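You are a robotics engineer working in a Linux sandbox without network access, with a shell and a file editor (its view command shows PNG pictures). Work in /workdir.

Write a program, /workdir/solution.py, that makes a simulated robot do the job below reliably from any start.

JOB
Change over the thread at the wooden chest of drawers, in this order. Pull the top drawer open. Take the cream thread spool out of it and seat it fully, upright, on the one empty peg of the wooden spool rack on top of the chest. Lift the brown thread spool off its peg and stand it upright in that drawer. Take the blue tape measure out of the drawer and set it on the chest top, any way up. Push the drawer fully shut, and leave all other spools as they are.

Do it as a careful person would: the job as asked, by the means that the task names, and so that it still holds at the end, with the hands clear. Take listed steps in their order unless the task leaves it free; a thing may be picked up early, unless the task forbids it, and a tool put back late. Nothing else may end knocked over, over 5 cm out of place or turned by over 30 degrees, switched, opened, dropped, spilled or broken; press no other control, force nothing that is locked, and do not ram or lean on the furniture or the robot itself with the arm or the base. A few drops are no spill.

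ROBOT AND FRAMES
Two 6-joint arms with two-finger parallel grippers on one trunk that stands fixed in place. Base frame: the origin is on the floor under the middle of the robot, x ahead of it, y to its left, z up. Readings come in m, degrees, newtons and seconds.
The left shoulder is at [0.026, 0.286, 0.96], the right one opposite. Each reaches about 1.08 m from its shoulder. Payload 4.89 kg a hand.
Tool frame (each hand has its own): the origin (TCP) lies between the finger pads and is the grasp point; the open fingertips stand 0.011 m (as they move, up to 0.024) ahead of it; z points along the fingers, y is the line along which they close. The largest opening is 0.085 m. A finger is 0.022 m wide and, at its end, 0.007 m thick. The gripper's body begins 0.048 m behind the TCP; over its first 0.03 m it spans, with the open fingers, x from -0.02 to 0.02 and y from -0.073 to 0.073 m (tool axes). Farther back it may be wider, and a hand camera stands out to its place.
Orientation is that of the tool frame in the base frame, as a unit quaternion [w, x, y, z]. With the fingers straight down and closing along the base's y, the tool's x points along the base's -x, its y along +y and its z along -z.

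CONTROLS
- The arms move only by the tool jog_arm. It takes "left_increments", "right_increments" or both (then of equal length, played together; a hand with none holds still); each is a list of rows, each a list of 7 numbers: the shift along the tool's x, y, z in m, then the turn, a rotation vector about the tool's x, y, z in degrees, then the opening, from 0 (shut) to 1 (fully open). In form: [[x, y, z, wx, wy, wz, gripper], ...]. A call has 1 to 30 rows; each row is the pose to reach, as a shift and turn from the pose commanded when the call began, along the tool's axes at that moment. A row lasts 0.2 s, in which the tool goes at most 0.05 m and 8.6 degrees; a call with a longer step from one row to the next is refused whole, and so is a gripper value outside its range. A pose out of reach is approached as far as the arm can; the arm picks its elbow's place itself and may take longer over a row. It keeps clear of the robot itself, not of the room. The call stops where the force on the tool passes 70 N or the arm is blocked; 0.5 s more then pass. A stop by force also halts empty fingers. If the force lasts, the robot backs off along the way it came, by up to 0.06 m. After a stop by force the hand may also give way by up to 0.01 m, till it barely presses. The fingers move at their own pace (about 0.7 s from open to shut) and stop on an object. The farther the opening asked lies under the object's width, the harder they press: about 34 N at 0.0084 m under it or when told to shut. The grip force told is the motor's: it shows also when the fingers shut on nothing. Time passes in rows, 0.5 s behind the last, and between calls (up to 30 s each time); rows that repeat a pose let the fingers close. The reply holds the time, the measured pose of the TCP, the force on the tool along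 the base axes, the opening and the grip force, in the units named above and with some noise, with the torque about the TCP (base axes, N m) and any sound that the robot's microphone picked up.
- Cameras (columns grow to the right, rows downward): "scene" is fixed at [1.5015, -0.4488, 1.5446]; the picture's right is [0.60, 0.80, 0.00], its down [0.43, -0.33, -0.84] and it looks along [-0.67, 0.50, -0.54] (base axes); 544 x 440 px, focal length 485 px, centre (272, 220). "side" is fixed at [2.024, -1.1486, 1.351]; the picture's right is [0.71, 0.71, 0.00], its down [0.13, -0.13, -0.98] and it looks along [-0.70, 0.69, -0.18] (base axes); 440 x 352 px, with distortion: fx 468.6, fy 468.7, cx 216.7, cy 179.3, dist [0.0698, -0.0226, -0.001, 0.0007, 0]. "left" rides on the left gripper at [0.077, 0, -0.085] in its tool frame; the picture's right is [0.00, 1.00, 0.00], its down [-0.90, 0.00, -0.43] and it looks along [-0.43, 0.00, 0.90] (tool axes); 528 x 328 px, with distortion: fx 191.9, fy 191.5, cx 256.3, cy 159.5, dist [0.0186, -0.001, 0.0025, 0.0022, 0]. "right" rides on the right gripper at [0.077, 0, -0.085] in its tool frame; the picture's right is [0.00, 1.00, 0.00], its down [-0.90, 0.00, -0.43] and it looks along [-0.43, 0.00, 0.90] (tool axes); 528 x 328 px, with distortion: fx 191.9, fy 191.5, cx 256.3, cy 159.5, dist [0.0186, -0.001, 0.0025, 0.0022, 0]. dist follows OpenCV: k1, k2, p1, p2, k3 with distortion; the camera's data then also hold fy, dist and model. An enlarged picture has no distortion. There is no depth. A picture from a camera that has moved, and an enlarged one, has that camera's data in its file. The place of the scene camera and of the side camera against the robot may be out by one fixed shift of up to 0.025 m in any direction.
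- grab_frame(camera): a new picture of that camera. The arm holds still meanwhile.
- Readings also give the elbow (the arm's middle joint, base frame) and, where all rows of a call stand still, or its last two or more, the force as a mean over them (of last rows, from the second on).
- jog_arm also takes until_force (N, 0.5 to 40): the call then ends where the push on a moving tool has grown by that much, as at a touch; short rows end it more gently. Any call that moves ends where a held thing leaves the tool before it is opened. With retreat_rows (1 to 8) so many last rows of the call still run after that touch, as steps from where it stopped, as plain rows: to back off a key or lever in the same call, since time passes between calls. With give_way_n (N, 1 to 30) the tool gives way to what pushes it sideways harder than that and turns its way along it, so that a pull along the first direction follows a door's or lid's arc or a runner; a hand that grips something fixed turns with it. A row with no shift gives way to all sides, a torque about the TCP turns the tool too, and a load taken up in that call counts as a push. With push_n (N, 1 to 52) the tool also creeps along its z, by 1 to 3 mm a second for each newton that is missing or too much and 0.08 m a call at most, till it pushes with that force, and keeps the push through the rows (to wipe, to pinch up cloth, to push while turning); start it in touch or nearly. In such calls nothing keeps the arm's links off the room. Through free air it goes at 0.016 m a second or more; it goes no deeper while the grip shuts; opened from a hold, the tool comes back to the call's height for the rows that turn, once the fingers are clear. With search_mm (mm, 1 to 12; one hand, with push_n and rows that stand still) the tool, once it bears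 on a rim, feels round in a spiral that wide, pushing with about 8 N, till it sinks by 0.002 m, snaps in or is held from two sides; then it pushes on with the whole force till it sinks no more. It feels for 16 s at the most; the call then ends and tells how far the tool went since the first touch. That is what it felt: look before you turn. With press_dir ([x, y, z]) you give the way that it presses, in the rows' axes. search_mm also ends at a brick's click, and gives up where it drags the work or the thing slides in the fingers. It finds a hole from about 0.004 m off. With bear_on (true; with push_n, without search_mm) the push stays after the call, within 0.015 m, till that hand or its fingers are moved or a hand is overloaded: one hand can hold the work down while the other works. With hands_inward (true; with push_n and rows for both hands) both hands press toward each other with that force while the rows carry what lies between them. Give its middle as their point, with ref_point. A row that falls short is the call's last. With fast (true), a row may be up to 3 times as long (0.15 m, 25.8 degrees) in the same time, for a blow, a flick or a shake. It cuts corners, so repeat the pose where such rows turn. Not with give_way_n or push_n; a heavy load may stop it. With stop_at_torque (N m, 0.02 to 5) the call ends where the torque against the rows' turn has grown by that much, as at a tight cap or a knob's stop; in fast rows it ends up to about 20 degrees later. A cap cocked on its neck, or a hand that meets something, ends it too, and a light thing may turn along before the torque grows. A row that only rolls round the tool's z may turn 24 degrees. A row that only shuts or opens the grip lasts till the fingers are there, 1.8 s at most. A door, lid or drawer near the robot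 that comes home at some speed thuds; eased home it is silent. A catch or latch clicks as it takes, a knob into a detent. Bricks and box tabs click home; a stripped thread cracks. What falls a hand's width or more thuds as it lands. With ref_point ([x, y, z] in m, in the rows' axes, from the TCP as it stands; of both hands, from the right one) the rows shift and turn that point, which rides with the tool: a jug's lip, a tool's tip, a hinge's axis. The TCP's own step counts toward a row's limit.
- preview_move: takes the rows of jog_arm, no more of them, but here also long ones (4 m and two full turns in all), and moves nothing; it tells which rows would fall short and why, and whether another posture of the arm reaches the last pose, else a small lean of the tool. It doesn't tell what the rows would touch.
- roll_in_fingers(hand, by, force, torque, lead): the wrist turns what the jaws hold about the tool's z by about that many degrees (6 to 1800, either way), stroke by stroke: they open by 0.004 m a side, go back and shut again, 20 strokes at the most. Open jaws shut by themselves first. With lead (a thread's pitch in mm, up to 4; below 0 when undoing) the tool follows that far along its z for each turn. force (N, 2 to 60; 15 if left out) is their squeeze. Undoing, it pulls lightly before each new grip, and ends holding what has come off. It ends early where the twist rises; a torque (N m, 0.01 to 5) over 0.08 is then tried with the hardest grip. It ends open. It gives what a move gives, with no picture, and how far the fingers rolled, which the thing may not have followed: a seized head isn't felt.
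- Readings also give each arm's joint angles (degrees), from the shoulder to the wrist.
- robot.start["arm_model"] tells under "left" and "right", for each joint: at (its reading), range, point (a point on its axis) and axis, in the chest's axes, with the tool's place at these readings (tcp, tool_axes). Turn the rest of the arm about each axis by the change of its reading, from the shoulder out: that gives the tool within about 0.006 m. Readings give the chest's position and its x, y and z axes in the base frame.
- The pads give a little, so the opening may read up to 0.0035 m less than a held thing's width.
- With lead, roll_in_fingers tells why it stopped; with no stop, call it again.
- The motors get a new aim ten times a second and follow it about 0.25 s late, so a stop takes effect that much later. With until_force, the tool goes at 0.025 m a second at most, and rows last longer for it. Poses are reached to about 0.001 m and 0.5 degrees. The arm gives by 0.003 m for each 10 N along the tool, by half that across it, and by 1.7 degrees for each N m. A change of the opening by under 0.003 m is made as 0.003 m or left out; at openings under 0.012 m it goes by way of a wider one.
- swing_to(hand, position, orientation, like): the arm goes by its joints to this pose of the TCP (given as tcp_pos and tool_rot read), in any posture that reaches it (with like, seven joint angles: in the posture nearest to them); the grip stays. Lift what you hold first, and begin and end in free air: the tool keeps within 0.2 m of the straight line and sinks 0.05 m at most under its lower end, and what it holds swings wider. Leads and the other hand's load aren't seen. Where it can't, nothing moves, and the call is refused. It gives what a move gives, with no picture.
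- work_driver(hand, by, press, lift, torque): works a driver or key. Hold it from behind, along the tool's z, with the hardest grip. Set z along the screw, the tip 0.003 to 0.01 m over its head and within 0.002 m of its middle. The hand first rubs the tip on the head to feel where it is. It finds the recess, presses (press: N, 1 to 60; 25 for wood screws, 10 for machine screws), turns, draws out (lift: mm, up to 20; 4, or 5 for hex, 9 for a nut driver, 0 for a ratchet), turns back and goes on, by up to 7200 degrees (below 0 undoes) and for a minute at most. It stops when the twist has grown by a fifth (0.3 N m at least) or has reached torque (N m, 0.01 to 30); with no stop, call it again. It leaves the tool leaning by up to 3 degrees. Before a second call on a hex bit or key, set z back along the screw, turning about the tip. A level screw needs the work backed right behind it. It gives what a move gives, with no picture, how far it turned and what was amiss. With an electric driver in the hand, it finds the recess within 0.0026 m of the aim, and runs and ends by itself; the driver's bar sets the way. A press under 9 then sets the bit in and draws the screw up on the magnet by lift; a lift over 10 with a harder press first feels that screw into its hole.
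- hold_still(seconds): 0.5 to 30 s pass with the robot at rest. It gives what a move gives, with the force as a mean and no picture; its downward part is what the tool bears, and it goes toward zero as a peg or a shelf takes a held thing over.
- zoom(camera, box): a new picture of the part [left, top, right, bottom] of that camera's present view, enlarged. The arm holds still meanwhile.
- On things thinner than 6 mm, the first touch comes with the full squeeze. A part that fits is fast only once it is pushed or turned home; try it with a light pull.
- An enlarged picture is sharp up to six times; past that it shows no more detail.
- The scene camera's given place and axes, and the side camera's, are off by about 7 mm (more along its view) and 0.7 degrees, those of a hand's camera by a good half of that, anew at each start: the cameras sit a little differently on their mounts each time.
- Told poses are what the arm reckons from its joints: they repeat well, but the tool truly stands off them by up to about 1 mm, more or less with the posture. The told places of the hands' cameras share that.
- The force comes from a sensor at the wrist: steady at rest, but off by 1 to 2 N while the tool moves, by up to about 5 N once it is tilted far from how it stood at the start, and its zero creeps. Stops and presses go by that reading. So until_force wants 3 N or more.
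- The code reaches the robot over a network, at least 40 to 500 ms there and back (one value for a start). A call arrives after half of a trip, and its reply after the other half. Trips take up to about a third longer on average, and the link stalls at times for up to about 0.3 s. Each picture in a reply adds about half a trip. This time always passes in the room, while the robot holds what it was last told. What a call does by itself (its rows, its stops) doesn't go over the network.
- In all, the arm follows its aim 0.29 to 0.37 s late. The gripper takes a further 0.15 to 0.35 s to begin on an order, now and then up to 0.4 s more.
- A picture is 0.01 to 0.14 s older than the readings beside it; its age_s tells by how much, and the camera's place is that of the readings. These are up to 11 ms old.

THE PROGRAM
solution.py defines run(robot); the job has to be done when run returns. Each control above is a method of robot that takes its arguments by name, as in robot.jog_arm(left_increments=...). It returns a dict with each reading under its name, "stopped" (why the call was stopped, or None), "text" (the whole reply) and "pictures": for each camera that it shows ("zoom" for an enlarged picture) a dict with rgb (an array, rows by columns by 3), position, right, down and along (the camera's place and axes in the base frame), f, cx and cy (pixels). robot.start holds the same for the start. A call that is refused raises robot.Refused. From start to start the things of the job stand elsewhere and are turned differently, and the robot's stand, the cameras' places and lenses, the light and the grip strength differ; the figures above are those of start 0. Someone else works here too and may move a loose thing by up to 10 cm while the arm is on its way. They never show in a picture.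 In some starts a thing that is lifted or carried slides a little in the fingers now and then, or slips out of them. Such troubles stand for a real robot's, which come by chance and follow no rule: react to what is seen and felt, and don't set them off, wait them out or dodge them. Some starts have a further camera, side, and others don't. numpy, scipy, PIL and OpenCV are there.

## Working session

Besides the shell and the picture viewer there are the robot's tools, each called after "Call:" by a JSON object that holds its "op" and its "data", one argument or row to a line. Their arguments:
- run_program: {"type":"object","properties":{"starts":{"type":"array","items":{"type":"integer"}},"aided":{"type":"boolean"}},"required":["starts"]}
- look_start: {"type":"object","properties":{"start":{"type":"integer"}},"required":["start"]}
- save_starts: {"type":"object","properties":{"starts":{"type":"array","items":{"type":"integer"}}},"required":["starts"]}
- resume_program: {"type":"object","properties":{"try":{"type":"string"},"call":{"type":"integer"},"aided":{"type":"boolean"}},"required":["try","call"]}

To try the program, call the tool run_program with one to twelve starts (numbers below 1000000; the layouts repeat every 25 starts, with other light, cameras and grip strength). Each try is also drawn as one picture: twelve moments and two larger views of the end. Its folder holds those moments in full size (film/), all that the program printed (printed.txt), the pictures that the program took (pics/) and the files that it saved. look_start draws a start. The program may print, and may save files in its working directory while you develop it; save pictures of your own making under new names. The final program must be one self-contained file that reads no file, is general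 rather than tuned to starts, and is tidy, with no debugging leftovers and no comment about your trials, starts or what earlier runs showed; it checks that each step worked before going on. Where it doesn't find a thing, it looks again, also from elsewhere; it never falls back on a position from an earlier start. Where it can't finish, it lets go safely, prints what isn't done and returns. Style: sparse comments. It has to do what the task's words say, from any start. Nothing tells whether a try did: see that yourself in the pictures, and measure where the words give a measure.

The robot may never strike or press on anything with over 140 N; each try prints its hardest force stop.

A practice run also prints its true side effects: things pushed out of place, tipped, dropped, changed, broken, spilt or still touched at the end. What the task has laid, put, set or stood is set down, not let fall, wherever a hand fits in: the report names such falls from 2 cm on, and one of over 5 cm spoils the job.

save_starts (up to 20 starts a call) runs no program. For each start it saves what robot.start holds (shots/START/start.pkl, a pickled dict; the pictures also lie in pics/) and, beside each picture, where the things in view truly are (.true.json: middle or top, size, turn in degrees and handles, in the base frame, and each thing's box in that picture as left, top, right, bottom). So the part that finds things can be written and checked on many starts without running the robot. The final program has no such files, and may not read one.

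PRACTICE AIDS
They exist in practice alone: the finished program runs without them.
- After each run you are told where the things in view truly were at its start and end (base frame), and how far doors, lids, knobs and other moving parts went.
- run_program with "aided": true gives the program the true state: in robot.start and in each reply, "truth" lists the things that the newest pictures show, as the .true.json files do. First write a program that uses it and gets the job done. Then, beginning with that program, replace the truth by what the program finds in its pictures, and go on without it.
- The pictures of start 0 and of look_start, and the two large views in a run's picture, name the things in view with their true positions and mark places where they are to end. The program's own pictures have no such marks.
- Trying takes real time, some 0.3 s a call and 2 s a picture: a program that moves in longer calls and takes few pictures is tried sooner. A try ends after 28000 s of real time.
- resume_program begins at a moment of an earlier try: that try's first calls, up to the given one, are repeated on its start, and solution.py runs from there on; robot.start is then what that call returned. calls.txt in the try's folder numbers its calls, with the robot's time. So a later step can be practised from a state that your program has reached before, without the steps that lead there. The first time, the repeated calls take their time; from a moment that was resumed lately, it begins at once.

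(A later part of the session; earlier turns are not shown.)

```bash
cd /workdir && ls && wc -l src/* && cat build.py lg.sh && cat src/0_const.py src/a_kin.py src/b_view.py src/c_world.py
```

```text
build.py
lg.sh
lib.py
mont.py
pics
runs
shots
solution.py
src
start0
summ.py
t1.py
t10.py
t11.py
t12.py
t13.py
t2.py
t3.py
t4.py
t5.py
t6.py
t7.py
t8.py
t9.py
v
   34 src/0_const.py
  102 src/a_kin.py
  110 src/a_kin_full.py
   60 src/b_view.py
   71 src/c_world.py
  183 src/d_chest.py
  224 src/e_things.py
  178 src/f_arm.py
  502 src/g_job.py
  190 src/old_d_chest.py
   40 src/x_e2.py
   18 src/x_e3.py
   57 src/x_explore.py
   14 src/x_geo.py
   26 src/x_head.py
   37 src/z_debug.py
 1846 total
import sys,re
files=['0_const','a_kin','b_view','c_world','d_chest','e_things','f_arm','g_job']
s=''.join(open(f'/workdir/src/{f}.py').read() for f in files)
mode=sys.argv[1] if len(sys.argv)>1 else 'dev'
if mode=='final':
    s=re.sub(r'(?m)^ *dbg\(.*\n','',s)
else:
    s+=f"\nSNAP = {mode=='snap'}\n"+open('/workdir/src/z_debug.py').read()
compile(s,'solution','exec')
open('/workdir/solution.py','w').write(s); print(len(s.splitlines()),'lines')
#!/bin/bash
grep -vE " view | route | jog |vantage|tapefit|^    [0-9]:" runs/$1*/log.txt | cut -c1-${2:-170}
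"""Thread changeover at a chest of drawers."""
import copy
import heapq
import itertools
import math

import cv2
import numpy as np
from scipy.optimize import least_squares, minimize
from scipy.spatial.transform import Rotation, Slerp

UP = np.array([0.0, 0.0, 1.0])
FULL_GAP = 0.085
FINGER_BALLS = 84
BEAM = (0.06, 0, 0.775), (0.11, 0.55, 0.025)
SPARE_GAP = 0.0095
LEANS = range(-50, 60, 5)
NO_LOAD = np.zeros((0, 4))
JOINT_WEIGHTS = np.array([1.0, 1.0, 0.8, 0.4, 0.4, 0.25])

# Sizes of the furniture and the things; the chest's own axes are u (along the front) and v (toward the back).
TOP_HALF, TOP_Z = np.array([0.4, 0.225]), 0.95
FRONT_V, TRAVEL = -0.215, 0.343
KNOB_U, KNOB_V, KNOB_Z, KNOB_WIDTH = 0.201, -0.238, 0.831, 0.034
INSIDE_U, INSIDE_V, FLOOR_Z, RIM_Z = 0.348, (-0.187, 0.175), 0.769, 0.892
SPOOL_R, SPOOL_H, BORE_R, REEL_H = 0.0145, 0.054, 0.0042, 0.043
RACK_HALF, RACK_Z, PEG_H = (0.05, 0.14), 0.962, 0.038
PEGS = np.array([(u, v, 0.0) for u in (-0.023, 0.023) for v in np.arange(-2, 3) * 0.052])
TAPE_SIZE = (0.072, 0.032, 0.067)
CREAM, BROWN = (0.75, 0.7, 0.55), (0.32, 0.19, 0.1)


class Trouble(Exception):
    """A step did not go as it should."""


def unit(v):
    v = np.asarray(v, float)
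    return v / np.maximum(np.linalg.norm(v, axis=-1, keepdims=True), 1e-12)


def rotm(vec):
    return Rotation.from_rotvec(vec).as_matrix()


def rotv(mat):
    return Rotation.from_matrix(mat).as_rotvec()


def dot(a, b):
    return np.sum(a * b, axis=-1)


def angle_about(axis, a, b):
    return np.arctan2(dot(axis, np.cross(a, b)), dot(a, b) - dot(a, axis) * dot(b, axis))


def tool_axes(heading, lean, flip=False):
    """Fingers leaning from straight down toward the heading, closing level; the camera is above unless flipped."""
    h = np.array([math.cos(heading), math.sin(heading), 0.0])
    z = math.sin(lean) * h - math.cos(lean) * UP
    x = (math.cos(lean) * h + math.sin(lean) * UP) * (-1 if flip else 1)
    return np.column_stack([x, np.cross(z, x), z])


class Kinematics:
    """Closed-form model of one arm."""

    JOINTS = [0, 1, 3, 4, 5, 6]

    def __init__(self, model, origin):
        j = self.JOINTS
        self.q0 = np.radians(model["at"])[j]
        self.limits = np.radians(model["range"])[j]
        self.pts = np.array(model["point"])[j] + origin
        self.axes = unit(np.array(model["axis"])[j])
        self.tcp = np.array(model["tcp"]) + origin
        self.rot = np.array(model["tool_axes"]).T
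        p, a = self.pts, self.axes
        centre = p[4] + a[4] * dot(self.tcp - p[4], a[4])
        self.hand = dot(self.tcp - centre, self.rot[:, 2])
        self.offset = dot(centre - p[0], a[1])
        self.link5 = dot(centre - p[3], a[4])
        self.ahead = np.cross(a[1], UP)
        flat = lambda v: np.array([dot(v, self.ahead), v[2]])
        self.upper, self.fore = flat(p[2] - p[1]), flat(p[3] - p[2])
        self.lateral = [dot(v - p[0], a[1]) for v in p[1:4]]
        self.foot = np.array([p[0, 0], p[0, 1], p[1, 2]])

    def solve(self, pos, rot, wrist=1):
        """Joint angles, the points along the arm, and the least margin to a limit (below 0: out of reach)."""
        pos = np.atleast_2d(pos)
        rot = np.broadcast_to(rot, (len(pos), 3, 3))
        a, z = self.axes, rot[:, :, 2]
        centre = pos - self.hand * z
        d = centre - self.foot
        radius = np.maximum(np.hypot(d[:, 0], d[:, 1]), abs(self.offset) + 1e-6)
        yaw = np.arctan2(d[:, 1], d[:, 0]) - np.arcsin(self.offset / radius)
        ahead = np.stack([np.cos(yaw), np.sin(yaw), 0 * yaw], -1)
        side = np.cross(UP, ahead)
        a5 = wrist * unit(np.cross(side, z)) * np.sign(dot(np.cross(a[1], self.rot[:, 2]), a[4]))
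        w1 = centre - self.link5 * a5 - self.foot
        r, h = dot(w1, ahead), w1[:, 2]
        l1, l2 = np.linalg.norm(self.upper), np.linalg.norm(self.fore)
        cos_bend = (r * r + h * h - l1 * l1 - l2 * l2) / (2 * l1 * l2)
        bend = np.arccos(np.clip(cos_bend, -1, 1))
        lean = np.arctan2(r, h) - np.arctan2(l2 * np.sin(bend), l1 + l2 * np.cos(bend))
        lean0, fore0 = math.atan2(*self.upper), math.atan2(*self.fore)
        pitch = np.arctan2(dot(a5, ahead), a5[:, 2]) - math.atan2(dot(a[4], self.ahead), a[4][2])
        s5, s6 = dot(a[3], a[1]), dot(a[5], self.rot[:, 2])
        dq = np.stack([
            angle_about(a[0], self.ahead, ahead),
            lean - lean0,
            bend - (fore0 - lean0),
            np.sign(s5) * (pitch - (lean + bend - fore0)),
            angle_about(a5, side, z) - angle_about(a[4], a[1], self.rot[:, 2]),
            np.sign(s6) * (angle_about(z, a5, rot[:, :, 0]) - angle_about(self.rot[:, 2], a[4], self.rot[:, 0])),
        ], -1)
        middle = self.limits.mean(1)
        q = (self.q0 + dq - middle + np.pi) % (2 * np.pi) - np.pi + middle
        margin = np.minimum(q - self.limits[:, 0], self.limits[:, 1] - q).min(1)
        margin = np.minimum(margin, np.arccos(np.clip(np.abs(dot(side, z)), 0, 1)))
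        margin = np.minimum(margin, bend - 0.1)
        elbow = self.foot + l1 * (np.sin(lean)[:, None] * ahead + np.cos(lean)[:, None] * UP)
        wrist1 = self.foot + r[:, None] * ahead + h[:, None] * UP
        chain = np.stack([
            self.foot + self.lateral[0] * side, elbow + self.lateral[0] * side, elbow + self.lateral[1] * side,
            wrist1 + self.lateral[2] * side, wrist1 + self.offset * side, centre], 1)
        return q, chain, margin

    def forward(self, q):
        rot, shift = np.eye(3), 0
        for p, a, d in zip(self.pts, self.axes, (np.atleast_2d(q) - self.q0).T):
            step = rotm(np.outer(d, a))
            rot, shift = rot @ step, shift + (rot @ (p - step @ p)[..., None])[..., 0]
        return rot @ self.tcp + shift, rot @ self.rot


class View:
    """One picture with its camera."""

    def __init__(self, pic):
        self.rgb = np.asarray(pic["rgb"])
        self.origin = np.array(pic["position"], float)
        self.axes = rotm(rotv(np.column_stack([pic["right"], pic["down"], pic["along"]])))
        self.focal = np.array([pic["f"], pic.get("fy", pic["f"])], float)
        self.centre = np.array([pic["cx"], pic["cy"]], float) - 0.5
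        self.dist = np.array(pic.get("dist", np.zeros(5)), float)
        self.size = np.array(self.rgb.shape[1::-1])
        self.clear = np.ones(self.rgb.shape[:2], np.uint8)

    def moved(self, shift, turn):
        """The same picture with its camera shifted and turned in its own axes."""
        view = copy.copy(self)
        view.origin, view.axes = self.origin + self.axes @ shift, self.axes @ rotm(turn)
        return view

    def hide(self, centres, radii):
        depths = (centres - self.origin) @ self.axes[:, 2]
        for px, radius, depth in zip(self.project(centres), radii, depths):
            if depth > 0.03:
                cv2.circle(self.clear, px.round().astype(int).tolist(), int(self.focal[0] * radius / depth) + 1, 0, -1)

    def warp(self, xy):
        k1, k2, p1, p2, k3 = self.dist
        x, y = xy[..., 0], xy[..., 1]
        r2 = np.minimum(x * x + y * y, 4.0)
        gain = 1 + r2 * (k1 + r2 * (k2 + r2 * k3))
        return np.stack([x * gain + 2 * p1 * x * y + p2 * (r2 + 2 * x * x),
                         y * gain + p1 * (r2 + 2 * y * y) + 2 * p2 * x * y], -1)

    def project(self, pts):
        local = (np.asarray(pts) - self.origin) @ self.axes
        return self.warp(local[..., :2] / np.maximum(local[..., 2:], 1e-3)) * self.focal + self.centre

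    def rays(self, px):
        target = (np.asarray(px, float) - self.centre) / self.focal
        xy = target
        for _ in range(6):
            xy = xy + target - self.warp(xy)
        return unit(np.concatenate([xy, np.ones_like(xy[..., :1])], -1) @ self.axes.T)

    def hit(self, px, point, normal=UP):
        ray = self.rays(px)
        return self.origin + ray * (dot(point - self.origin, normal) / dot(ray, normal))[..., None]

    def sees(self, pts, border=1):
        px = self.project(pts)
        return np.all((px >= border) & (px <= self.size - 1 - border), axis=-1)

    def sample(self, pts, image=None):
        image = self.rgb if image is None else image
        px = np.clip(self.project(pts), -5, 5000).astype(np.float32)
        grid = px if px.ndim == 3 else px.reshape(-1, 1, 2)
        out = cv2.remap(image, grid[..., 0], grid[..., 1], cv2.INTER_LINEAR, borderMode=cv2.BORDER_REPLICATE)
        return out.reshape(px.shape[:-1] + image.shape[2:])


def tip_ahead(gap):
    return 0.024 - 0.013 * (gap / FULL_GAP) ** 2.9


def hand_balls(gap):
    """The hand as balls (x, y, z, radius) in the tool frame, the fingers first."""
    tip, y = tip_ahead(gap), gap / 2
    fingers, rest = [], []
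    for s in (-1, 1):
        for d in np.linspace(0.001, 0.036, 7):
            fingers += [(x, s * (y + t), tip - d, 0.001) for x in (-0.01, 0.01) for t in (0.001, 0.006)]
            fingers += [(x, s * (y + 0.004 + 0.48 * d), tip - d - 0.002, 0.003) for x in (-0.0045, 0.0045)]
        rest += [(x, s * (y + d), tip - 0.048, 0.0105) for x in (-0.005, 0.005) for d in (0.007, 0.021)]
        rest += [(0, s * ((y + 0.023) * (1 - t) + 0.059 * t), (tip - 0.05) * (1 - t) - 0.085 * t, 0.011)
                 for t in (0.33, 0.66, 1)]
        rest += [(x, s * (y / 2 + 0.011), tip / 2 - 0.06, 0.009) for x in (-0.01, 0.01)]
        rest += [(0, s * 0.013, -0.068, 0.021), (0, s * 0.026, -0.086, 0.021)]
        rest += [(-0.043, s * 0.009, z, 0.015) for z in (-0.092, -0.112)]
    rest += [(0.027 * math.cos(t), 0.027 * math.sin(t), -0.108, 0.012) for t in np.arange(8) * math.pi / 4]
    rest += [(0, 0, z, 0.04) for z in (-0.127, -0.15, -0.175, -0.2)]
    rest += [(0.081, 0, -0.1, 0.022), (0.052, 0, -0.115, 0.011)]
    return np.array(fingers + rest)


def arm_balls(chain, rot):
    """The links as balls: upper arm (6), forearm (9), first wrist housing (2), the other wrist housings (6)."""
    shoulder, elbow_in, elbow_out, wrist1, wrist2, centre = np.moveaxis(chain, 1, 0)
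    parts = [(shoulder, elbow_in, np.linspace(0, 1, 6), [0.075, 0.06, 0.055, 0.055, 0.06, 0.075]),
             (elbow_out, wrist1, np.linspace(0, 0.92, 9), [0.065] + [0.045] * 8),
             (wrist1, wrist2, [-0.22, 0.3], [0.048] * 2),
             (wrist2, centre, [-0.27, 0.1, 0.5, 1.0], [0.048] * 4),
             (centre, centre - rot[:, :, 2], [0.03, -0.03], [0.048, 0.042])]
    pts = [a[:, None] + np.reshape(t, (1, -1, 1)) * (b - a)[:, None] for a, b, t, _ in parts]
    return np.concatenate(pts, 1), np.concatenate([r for *_, r in parts])


def ball_gap(a, ra, b, rb):
    sq = dot(a, a)[:, :, None] + dot(b, b)[:, None] - 2 * a @ np.swapaxes(b, 1, 2)
    return (np.sqrt(np.maximum(sq, 0)) - ra[:, None] - rb).min((1, 2))


class Solids:
    """Upright boxes and cylinders that the robot has to keep clear of."""

    def __init__(self):
        self.items = []

    def box(self, centre, half, yaw=0.0, rounding=0.0):
        self.items.append((np.array(centre, float), np.array(half, float), yaw, rounding))

    def post(self, foot, radius, height):
        self.box(foot + UP * height / 2, [0, 0, height / 2], 0.0, radius)

    def distance(self, pts, reach=0.16):
        """Signed distance of each point to the nearest solid, capped at reach."""
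        x, y, z = (np.ascontiguousarray(pts[..., i], np.float32).ravel() for i in range(3))
        best = np.full(len(x), reach, np.float32)
        for centre, half, yaw, rounding in self.items:
            c, s = math.cos(yaw), math.sin(yaw)
            wide = np.array([abs(c) * half[0] + abs(s) * half[1], abs(s) * half[0] + abs(c) * half[1]]) + rounding
            near = np.flatnonzero((np.abs(z - centre[2]) < half[2] + best) & (np.abs(x - centre[0]) < wide[0] + best)
                                  & (np.abs(y - centre[1]) < wide[1] + best))
            dx, dy = x[near] - centre[0], y[near] - centre[1]
            a, b = np.abs(c * dx + s * dy) - half[0], np.abs(c * dy - s * dx) - half[1]
            flat = np.hypot(np.maximum(a, 0), np.maximum(b, 0)) + np.minimum(np.maximum(a, b), 0) - rounding
            tall = np.abs(z[near] - centre[2]) - half[2]
            d = np.hypot(np.maximum(flat, 0), np.maximum(tall, 0)) + np.minimum(np.maximum(flat, tall), 0)
            best[near] = np.minimum(best[near], d)
        return best.reshape(pts.shape[:-1])
```

```bash
cd /workdir && cat src/d_chest.py src/e_things.py
```

```text
class Frame:
    """A place and a turn on the floor."""

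    def __init__(self, x, y, yaw):
        self.origin, self.yaw = np.array([x, y, 0.0]), yaw
        self.axes = rotm(UP * yaw)

    def at(self, *pts):
        return self.origin + np.asarray(pts[0] if len(pts) == 1 else pts, float) @ self.axes.T

    def local(self, pts):
        return (np.asarray(pts) - self.origin) @ self.axes


def plane_grid(frame, half, z, step):
    u, v = (np.arange(-round(h / step), round(h / step) + 1) * step for h in half)
    return frame.at(np.stack([*np.meshgrid(u, v), np.full((len(v), len(u)), z)], -1))


def warmth_and_light(rgb):
    log = np.log(cv2.GaussianBlur(rgb.astype(np.float32), (0, 0), 0.7) + 12)
    return np.dstack([log[..., 0] - log[..., 2], log[..., 1]])


def wood_level(feature):
    """The warmth that parts wood from wall and floor."""
    warmth = feature[..., 0][feature[..., 1] > np.percentile(feature[..., 1], 40)]
    scaled = np.clip(warmth * 170 + 20, 0, 255).astype(np.uint8)
    return (cv2.threshold(scaled, 0, 255, cv2.THRESH_OTSU)[0] - 20) / 170


def search_chest(view, near=None):
    """Places for the chest, best first, at which wood ends along the rim of its top and fills its body."""
    feature = warmth_and_light(view.rgb)
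    other = ((feature[..., 0] < wood_level(feature)) & (feature[..., 1] > 4.0)).astype(np.float32)
    if near is None:
        middle, reach, yaws = view.hit(view.size / 2, UP * TOP_Z), 0.6, np.radians(np.arange(0, 180, 2.5))
    else:
        middle, reach, yaws = near.origin, 0.12, near.yaw + np.radians(np.arange(-8, 9))
    step, n = 0.0125, round(reach / 0.0125)
    nu, nv = np.round(TOP_HALF / step).astype(int)

    def around(image, du=0, dv=0):
        row, col = image.shape[0] // 2 + dv, image.shape[1] // 2 + du
        return image[row - n:row + n + 1, col - n:col + n + 1]

    found = []
    for yaw in yaws:
        grid = plane_grid(Frame(*middle[:2], yaw), TOP_HALF + reach + step, TOP_Z, step)
        flat, seen = view.sample(grid, feature / np.float32([0.2, 0.4])), view.sees(grid)
        beyond, score = view.sample(grid, other) * seen, 0
        for axis, box, du, dv in ((1, (1, 2 * nv - 1), nu, 0), (0, (2 * nu - 1, 1), 0, nv)):
            rise = np.clip(np.roll(flat, -1, axis) - np.roll(flat, 1, axis), -1, 1).sum(-1) * seen
            for sign in (-1, 1):
                edge = around(cv2.blur(-sign * rise, box), sign * du, sign * dv)
                free = around(cv2.blur(np.roll(beyond, -sign, axis), box), sign * du, sign * dv)
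                score += np.sqrt(np.maximum(edge, 0)) * (1 + free ** 2)
        for drop in (0, 0.25, 0.5):
            cut = grid - UP * drop
            foreign = np.where(view.sees(cut), view.sample(cut, other), np.float32(0.05))
            score *= np.exp(-2 * around(cv2.blur(foreign, (2 * nu - 3, 2 * nv - 3))))
        row, col = np.unravel_index(score.argmax(), score.shape)
        chest = Frame(*around(grid)[row, col, :2], yaw)
        facing_away = chest.local(np.zeros(3))[1] > 0
        found.append((score.max(), Frame(*chest.origin[:2], yaw + math.pi * facing_away)))
    return sorted(found, key=lambda f: -f[0])


def fit_chest(chest, views, reach):
    """Refines the chest's place on the rim of its top; also tells how many points of the rim agree."""
    rim, out = [], []
    for axis, sign in itertools.product((0, 1), (-1, 1)):
        for t in np.arange(-TOP_HALF[1 - axis] + 0.03, TOP_HALF[1 - axis] - 0.02, 0.015):
            p = np.array([t, t, TOP_Z])
            p[axis] = sign * TOP_HALF[axis]
            rim.append(p)
            out.append(np.eye(3)[axis] * sign)
    rim, out = np.array(rim), np.array(out)
    features, misses = [warmth_and_light(view.rgb) for view in views], []
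    for span in (reach, reach / 2, 0.006):
        offsets = np.arange(-span - 0.004, span + 0.0041, 0.0005)
        found, index = [], []
        for view, feature in zip(views, features):
            lines = chest.at(rim[:, None] + offsets[:, None] * out[:, None])
            along = np.cross(UP, out) @ chest.axes.T
            f = np.mean([view.sample(lines + d * along[:, None], feature) for d in (-0.005, 0, 0.005)], 0)
            drop = np.maximum((f[:, :-6] - f[:, 6:]) / (0.2, 0.4), 0).sum(-1)
            peak = drop.argmax(1)
            good = view.sees(lines).all(1) & (drop.max(1) > 0.2) & (f[..., 1].min(1) > f[:, 0, 1] - 1.3)
            good &= f[:, 0, 0] > np.percentile(feature[..., 0], 95) - 0.45
            found.append(lines[np.arange(len(rim)), peak + 3][good])
            index.append(np.flatnonzero(good))
        found, index = np.concatenate(found), np.concatenate(index)
        start = np.array([*chest.origin[:2], chest.yaw])

        def misfit(x):
            return np.r_[dot(Frame(*x).local(found) - rim[index], out[index]), (x - start) * 0.05]

        fit = least_squares(misfit, start, loss="cauchy", f_scale=span / 5)
        chest, misses = Frame(*fit.x), np.abs(fit.fun[:-3])
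    return chest, [int(np.sum((misses < 0.003) & (out[index, axis] != 0))) for axis in (0, 1)]


def find_discs(view, frame, half, z):
    """Pixels of the middles of the white spool ends that lie about at height z, with their level of white."""
    span = np.linalg.norm(frame.at(0, 0, z) - view.origin) / view.focal[0]
    step = float(np.clip(span * 0.8, 0.0006, 0.001))
    grid = plane_grid(frame, half, z, step)
    pale = cv2.GaussianBlur(view.rgb.astype(np.float32), (0, 0), max(0.4 * step / span, 0.3)).min(2)
    flat = view.sample(grid, pale)
    n = round(0.018 / step)
    radius = np.hypot(*np.mgrid[-n:n + 1, -n:n + 1]) * step

    def ring(image, low, high):
        kernel = ((radius >= low) & (radius <= high)).astype(np.float32)
        return cv2.filter2D(image, -1, kernel / kernel.sum())

    white = ring(flat, 0.0065, 0.0115)
    rough = np.sqrt(np.maximum(ring(flat * flat, 0.0065, 0.0115) - white ** 2, 0))
    score = (white - ring(flat, 0, 0.003) - 2 * rough) / (white + 10)
    score *= white > 0.97 * ring(flat, 0.0155, 0.018)
    peaks = (score > 0.1) & (score == cv2.dilate(score, np.ones((n, n)))) & (white > 0.45 * np.percentile(pale, 99))
    discs = []
    for row, col in np.argwhere(peaks):
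        middle = centre_bore(view, pale, grid[row, col], np.eye(3))
        if middle is not None:
            discs.append(view.project(middle))
    return np.reshape(discs, (-1, 2))


def centre_bore(view, pale, middle, axes):
    """Centres a point on the bore in a spool's end, in the plane of the first two axes; None if there is no bore."""
    turn = np.arange(32) * math.pi / 16
    spokes = np.outer(np.cos(turn), axes[:, 0]) + np.outer(np.sin(turn), axes[:, 1])
    radii = np.arange(0.0005, 0.0105, 0.0001)
    for _ in range(3):
        pts = middle + spokes[:, None] * radii[:, None]
        if not view.sees(pts).all():
            return None
        level = view.sample(pts, pale)
        white, dark = np.median(level[:, -25:]), level[:, :35].min(1, keepdims=True)
        if np.median(dark) > 0.85 * white or np.percentile(level[:, -25:], 8) < 0.75 * white:
            return None
        share = np.clip((white - level) / np.maximum(white - dark, 1), 0, 1)
        share[np.arange(len(radii)) < level[:, :35].argmin(1)[:, None]] = 1
        edge = radii[0] + np.clip((share - 0.25) / 0.5, 0, 1).sum(1) * 0.0001
        middle = middle + 2 * np.mean(edge[:, None] * spokes, 0)
    return middle if 0.0028 < edge.mean() < 0.0058 and edge.std() < 0.0009 else None


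def fit_rack(tops, prior_yaw):
    """The rack's frame from the tops of the spools on it, and the peg of each (-1: none)."""
    if len(tops) < 5:
        return None, None
    tops = np.asarray(tops) * (1, 1, 0)
    best = (0, None)
    for a, b in itertools.combinations(tops, 2):
        if abs(np.linalg.norm(b - a) - 0.104) > 0.008:
            continue
        yaw = math.atan2(*(b - a)[1::-1]) - math.pi / 2
        yaw = prior_yaw + (yaw - prior_yaw + math.pi / 2) % math.pi - math.pi / 2
        for peg in PEGS:
            frame = Frame(*((a + b) / 2 - rotm(UP * yaw) @ peg)[:2], yaw)
            miss = np.linalg.norm(tops[:, None] - frame.at(PEGS), axis=2).min(0)
            votes = np.sum(np.maximum(1 - (miss / 0.014) ** 2, 0))
            if votes > best[0]:
                best = (votes, frame)
    if best[0] < 4:
        return None, None
    return settle_rack(best[1], tops)


def settle_rack(rack, tops):
    miss = np.linalg.norm((tops[:, None] - rack.at(PEGS))[..., :2], axis=2)
    pegs = np.where(miss.min(1) < 0.012, miss.argmin(1), -1)
    on, start = pegs >= 0, np.array([*rack.origin[:2], rack.yaw])

    def misfit(x):
        return np.r_[(Frame(*x).at(PEGS[pegs[on]]) - tops[on])[:, :2].ravel(), (x - start) * 0.01]

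    return Frame(*least_squares(misfit, start, loss="soft_l1", f_scale=0.0007).x), pegs


class Thing:
    """A loose thing: the middle of its foot, its length, width and height, and its turn unless it is round."""

    def __init__(self, foot, size=(2 * SPOOL_R, 2 * SPOOL_R, SPOOL_H), yaw=None, colour=None):
        self.foot, self.size, self.yaw, self.colour = np.array(foot, float), np.array(size), yaw, colour

    @property
    def top(self):
        return self.foot + UP * self.size[2]

    def grips(self):
        """Ways to hold it, the firmest first: how far under its top, and how far ahead of the TCP."""
        if self.yaw is None:
            return (0.013, 0.005), (0.007, 0.012)
        return (min(0.028, self.size[2] - 0.026), 0.0), (0.016, 0.01)

    def headings(self):
        return np.radians(np.arange(0, 360, 5)) if self.yaw is None else self.yaw + np.array([0, math.pi])

    def add_to(self, solids):
        if self.yaw is None:
            solids.post(self.foot, self.size[0] / 2, self.size[2])
        else:
            solids.box((self.foot + self.top) / 2, self.size / 2, self.yaw)


class Grip:
    """How a thing sits in a hand that leans by so many degrees; its foot and balls are in the tool frame."""

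    def __init__(self, thing, lean, depth, ahead):
        self.thing, self.lean, self.width = thing, lean, thing.size[1]
        rot = tool_axes(0, math.radians(lean))
        self.foot = np.array([0, 0, ahead]) - rot[2] * (thing.size[2] - depth)
        radius = min(thing.size) / 2
        spans = [np.linspace(-1, 1, 3) * (s / 2 - radius) for s in thing.size]
        pts = np.unique(np.array(list(itertools.product(*spans))).round(4), axis=0) + UP * thing.size[2] / 2
        self.balls = np.c_[self.foot + pts @ rot, np.full(len(pts), radius * 1.2)]

    def tcp(self, foot, rot):
        return foot - rot @ self.foot


def side_colour(views, top):
    """The colour of a spool's thread as a share of the white of its end; None if no view shows its side."""
    samples = []
    for view in views:
        sight = view.origin - top
        toward, slope = unit(sight * (1, 1, 0)), sight[2] / max(np.hypot(*sight[:2]), 1e-6)
        across = np.cross(UP, toward)
        depths = np.arange(0.004, 0.0125, 0.001) * slope
        depths = depths[(depths > 0.006) & (depths < 0.034)]
        pts = np.array([top + toward * (SPOOL_R - 0.002) + across * d - UP * depth
                        for depth in depths for d in (-0.004, 0, 0.004)])
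        if len(pts) and view.sees(np.r_[pts, [top]], 3).all():
            white = view.sample(top + 0.009 * np.array([across, -across, toward, -toward])).mean(0)
            samples.extend((view.sample(pts) / np.maximum(white, 1))[view.sample(pts, view.clear) > 0])
    return np.median(samples, 0) if samples else None


def unlike(colour, wanted):
    """How far a colour is from the wanted one; the shade counts less than the hue."""
    if colour is None:
        return math.inf
    d = np.log(colour + 0.05) - np.log(np.array(wanted) + 0.05)
    return math.hypot(np.linalg.norm(d - d.mean()), 0.5 * d.mean())


def find_rack(view, frame, half):
    z = RACK_Z + SPOOL_H
    return fit_rack(view.hit(find_discs(view, frame, half, z), UP * z), frame.yaw)[0]


def calibrate(views, rack):
    """The shift and turn of the hand's camera that make its views of the rack's spools agree, and what is left."""
    z, seen = RACK_Z + SPOOL_H, []
    for view in views:
        px = find_discs(view, rack, np.add(RACK_HALF, 0.06), z)
        pegs = fit_rack(view.hit(px, UP * z), rack.yaw)[1]
        if pegs is not None:
            seen.append((view, px[pegs >= 0], pegs[pegs >= 0]))
    if len(seen) < 3:
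        raise Trouble("too few views show the rack")

    def misses(x):
        places, slack = Frame(*x[6:9]).at(PEGS + UP * z), x[9:].reshape(-1, 3)
        return np.concatenate([(view.moved(x[:3], x[3:6]).hit(px, UP * z - s) + s - places[pegs])[:, :2].ravel()
                               for (view, px, pegs), s in zip(seen, slack)])

    def misfit(x):
        return np.r_[2.5 * np.arcsinh(misses(x) / 0.0005), x[:3] / 0.004, x[3:6] / 0.005, x[9:] / 0.0006]

    x = least_squares(misfit, np.r_[np.zeros(6), rack.origin[:2], rack.yaw, np.zeros(3 * len(seen))], x_scale=0.01).x
    return x[:6], max(np.percentile(np.abs(misses(x)), 90), np.abs(x[9:]).max() / 3)


def find_spools(views, frame, half, floor):
    """The upright spools and reels on a level, each with the height that the crossing of its views gives."""
    groups, guess = [], floor + (SPOOL_H + REEL_H) / 2
    for view in views:
        for px in find_discs(view, frame, half, guess):
            point, ray = view.hit(px, UP * guess), view.rays(px)
            group = next((g for g in groups if np.linalg.norm(g[0][0] - point) < 0.014), None)
            if group is None:
                groups.append([(point, ray)])
            else:
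                group.append((point, ray))
    spools = []
    for group in groups:
        squares = [np.eye(3) - np.outer(ray, ray) for _, ray in group] + [np.outer(UP, UP) * 1e-4]
        points = [point for point, _ in group] + [group[0][0]]
        top = np.linalg.solve(sum(squares), sum(s @ p for s, p in zip(squares, points)))
        size = (2 * SPOOL_R, 2 * SPOOL_R, top[2] - floor)
        spools.append(Thing([*top[:2], floor], size, colour=side_colour(views, top)))
    return spools


def tape_case(lying):
    """Points on the tape measure's case, round above and squarer below, and its size."""
    turn = np.arange(16) * math.pi / 8
    circle = np.c_[np.cos(turn), np.sin(turn)]
    corners = [(s * 0.0205, -0.018) + circle[8:] * 0.016 for s in (-1, 1)]
    layers = [(np.concatenate([circle * 0.034, *corners]), 0.015), (circle * 0.024, 0.018)]
    pts = np.concatenate([np.insert(profile, 1, s * side, 1) for profile, side in layers for s in (-1, 1)])
    order = [0, 2, 1] if lying else [0, 1, 2]
    size = np.array(TAPE_SIZE)[order]
    return pts[:, order] + UP * size[2] / 2, size


def dark_blue_patch(view, frame, half, floor):
    """The middle of the largest dark patch with blue in it that lies over this part of a level."""
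    rgb = cv2.GaussianBlur(view.rgb.astype(np.float32), (0, 0), 0.8)
    grid = plane_grid(frame, half, floor, 0.01)
    seen = view.sees(grid) & (view.sample(grid, view.clear) > 0)
    if seen.sum() < 20:
        return None
    blue = (rgb[..., 2] > 1.15 * rgb[..., 0] + 5) & (rgb[..., 2] > 1.1 * rgb[..., 1])
    dark = (rgb[..., 0] < 0.5 * np.percentile(view.sample(grid, rgb)[seen, 0], 60)) | blue
    n = max(int(0.008 * view.focal[0] / max(view.origin[2] - floor, 0.1)), 3)
    dark = cv2.morphologyEx(dark.astype(np.uint8) * view.clear, cv2.MORPH_OPEN, np.ones((n, n)))
    best = (0.0007, None)
    for contour in cv2.findContours(dark, cv2.RETR_EXTERNAL, cv2.CHAIN_APPROX_NONE)[0]:
        flat = view.hit(contour[:, 0], UP * (floor + TAPE_SIZE[2] / 2))
        inside = cv2.drawContours(np.zeros_like(dark), [contour], 0, 1, -1) > 0
        area = cv2.contourArea(flat[:, :2].astype(np.float32))
        if best[0] < area < 0.01 and np.all(np.abs(frame.local(flat.mean(0))[:2]) < half) and blue[inside].mean() > 0.02:
            best = (area, flat.mean(0))
    return best[1]


def outline_contrast(view, light, pts, step):
    """How much darker it is just inside the outline of these points than just outside."""
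    hull = cv2.convexHull(view.project(pts).astype(np.float32))[:, 0]
    ring = np.r_[hull, hull[:1]]
    along = np.r_[0, np.cumsum(np.linalg.norm(np.diff(ring, axis=0), axis=1))]
    px = np.column_stack([np.interp(np.linspace(0, along[-1], 61), along, axis) for axis in ring.T])
    middles, outward = (px[1:] + px[:-1]) / 2, unit(np.diff(px, axis=0))[:, ::-1] * (step, -step)
    outer, inner = (cv2.remap(light, (middles + s * outward)[None].astype(np.float32), None, cv2.INTER_LINEAR,
                              borderValue=math.nan)[0] for s in (1, -1))
    contrast = np.clip(outer - inner, -0.2, 0.5)
    return np.nansum(contrast) / max(np.isfinite(contrast).sum(), 42)


def find_tape(views, frame, half, floor):
    """The tape measure, on its edge or flat, from the fit of its case to the edges in the views."""
    patches = [(view, dark_blue_patch(view, frame, half, floor)) for view in views]
    patches = [(view, middle) for view, middle in patches if middle is not None]
    if not patches:
        return None
    guess = patches[-1][1]

    def scorer(blur):
        layers = []
        for view, _ in patches:
            sigma = max(blur * view.focal[0] / np.linalg.norm(view.origin - guess), 0.6)
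            light = cv2.GaussianBlur(np.log(view.rgb[..., 0].astype(np.float32) + 12), (0, 0), sigma)
            layers.append((view, np.where(view.clear > 0, light, np.float32(math.nan)), 1.5 * sigma))
        return lambda x, shape: -np.mean([outline_contrast(view, light, Frame(*x).at(shape), step)
                                          for view, light, step in layers])

    rough, fine, fits = scorer(0.003), scorer(0.001), []
    for lying in (False, True):
        shape, size = tape_case(lying)
        shape = shape + UP * floor
        starts = [(guess[0] + x, guess[1] + y, yaw) for x, y in itertools.product((-0.007, 0, 0.007), repeat=2)
                  for yaw in np.arange(0, math.pi * (1 + lying), math.pi / 8)]
        for x in sorted(starts, key=lambda x: rough(x, shape))[:2]:
            for score, reach in ((rough, 0.004), (fine, 0.0015)):
                simplex = x + np.r_[np.zeros((1, 3)), np.diag([1, 1, 30]) * reach]
                x = minimize(score, x, (shape,), "Nelder-Mead", options={"initial_simplex": simplex, "maxfev": 60}).x
            fits.append((-fine(x, shape), Thing([*x[:2], floor], size, x[2])))
    contrast, tape = max(fits, key=lambda fit: fit[0])
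    dbg("tapefit", [round(fit[0], 2) for fit in fits], tape)
    return tape if contrast > 0.2 else None


def bare_spots(views, chest):
    """Points of the chest's top, each with the radius of bare wood round it."""
    step = 0.005
    grid = plane_grid(chest, TOP_HALF, TOP_Z, step)
    votes = np.zeros(grid.shape[:2])
    for view in views:
        log = view.sample(grid, np.log(cv2.GaussianBlur(view.rgb.astype(np.float32), (0, 0), 1.0) + 12))
        seen = view.sees(grid) & (view.sample(grid, view.clear) > 0)
        if seen.any():
            d = log - np.median(log[seen], 0)
            bare = (np.abs(d[..., 0] - d[..., 1]) < 0.14) & (np.abs(d[..., 1] - d[..., 2]) < 0.2) & (d[..., 1] > -0.5)
            votes += seen * np.where(bare, 1, -1)
    free = cv2.medianBlur((votes > 0).astype(np.uint8), 3)
    room = cv2.distanceTransform(np.pad(free, 1), cv2.DIST_L2, 5)[1:-1, 1:-1] * step - step
    return grid[::2, ::2].reshape(-1, 3), room[::2, ::2].ravel()


def knob_offset(view, chest, knob):
    """How far along the front the metal knob lies from where it is expected; None if none is there."""
    span = np.arange(-0.04, 0.0401, 0.001)
    across, upward = np.meshgrid(span, span)
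    rising = unit(np.cross(chest.axes[:, 0], knob - view.origin))
    grid = knob + across[..., None] * chest.axes[:, 0] + upward[..., None] * rising
    warmth = view.sample(grid, warmth_and_light(view.rgb))[..., 0]
    seen = view.sees(grid) & (view.sample(grid, view.clear) > 0)
    metal = (warmth < np.median(warmth[seen]) - 0.15) & seen & (np.hypot(across, upward) < 0.03)
    return across[metal].mean() if 300 < metal.sum() < 1600 else None
```

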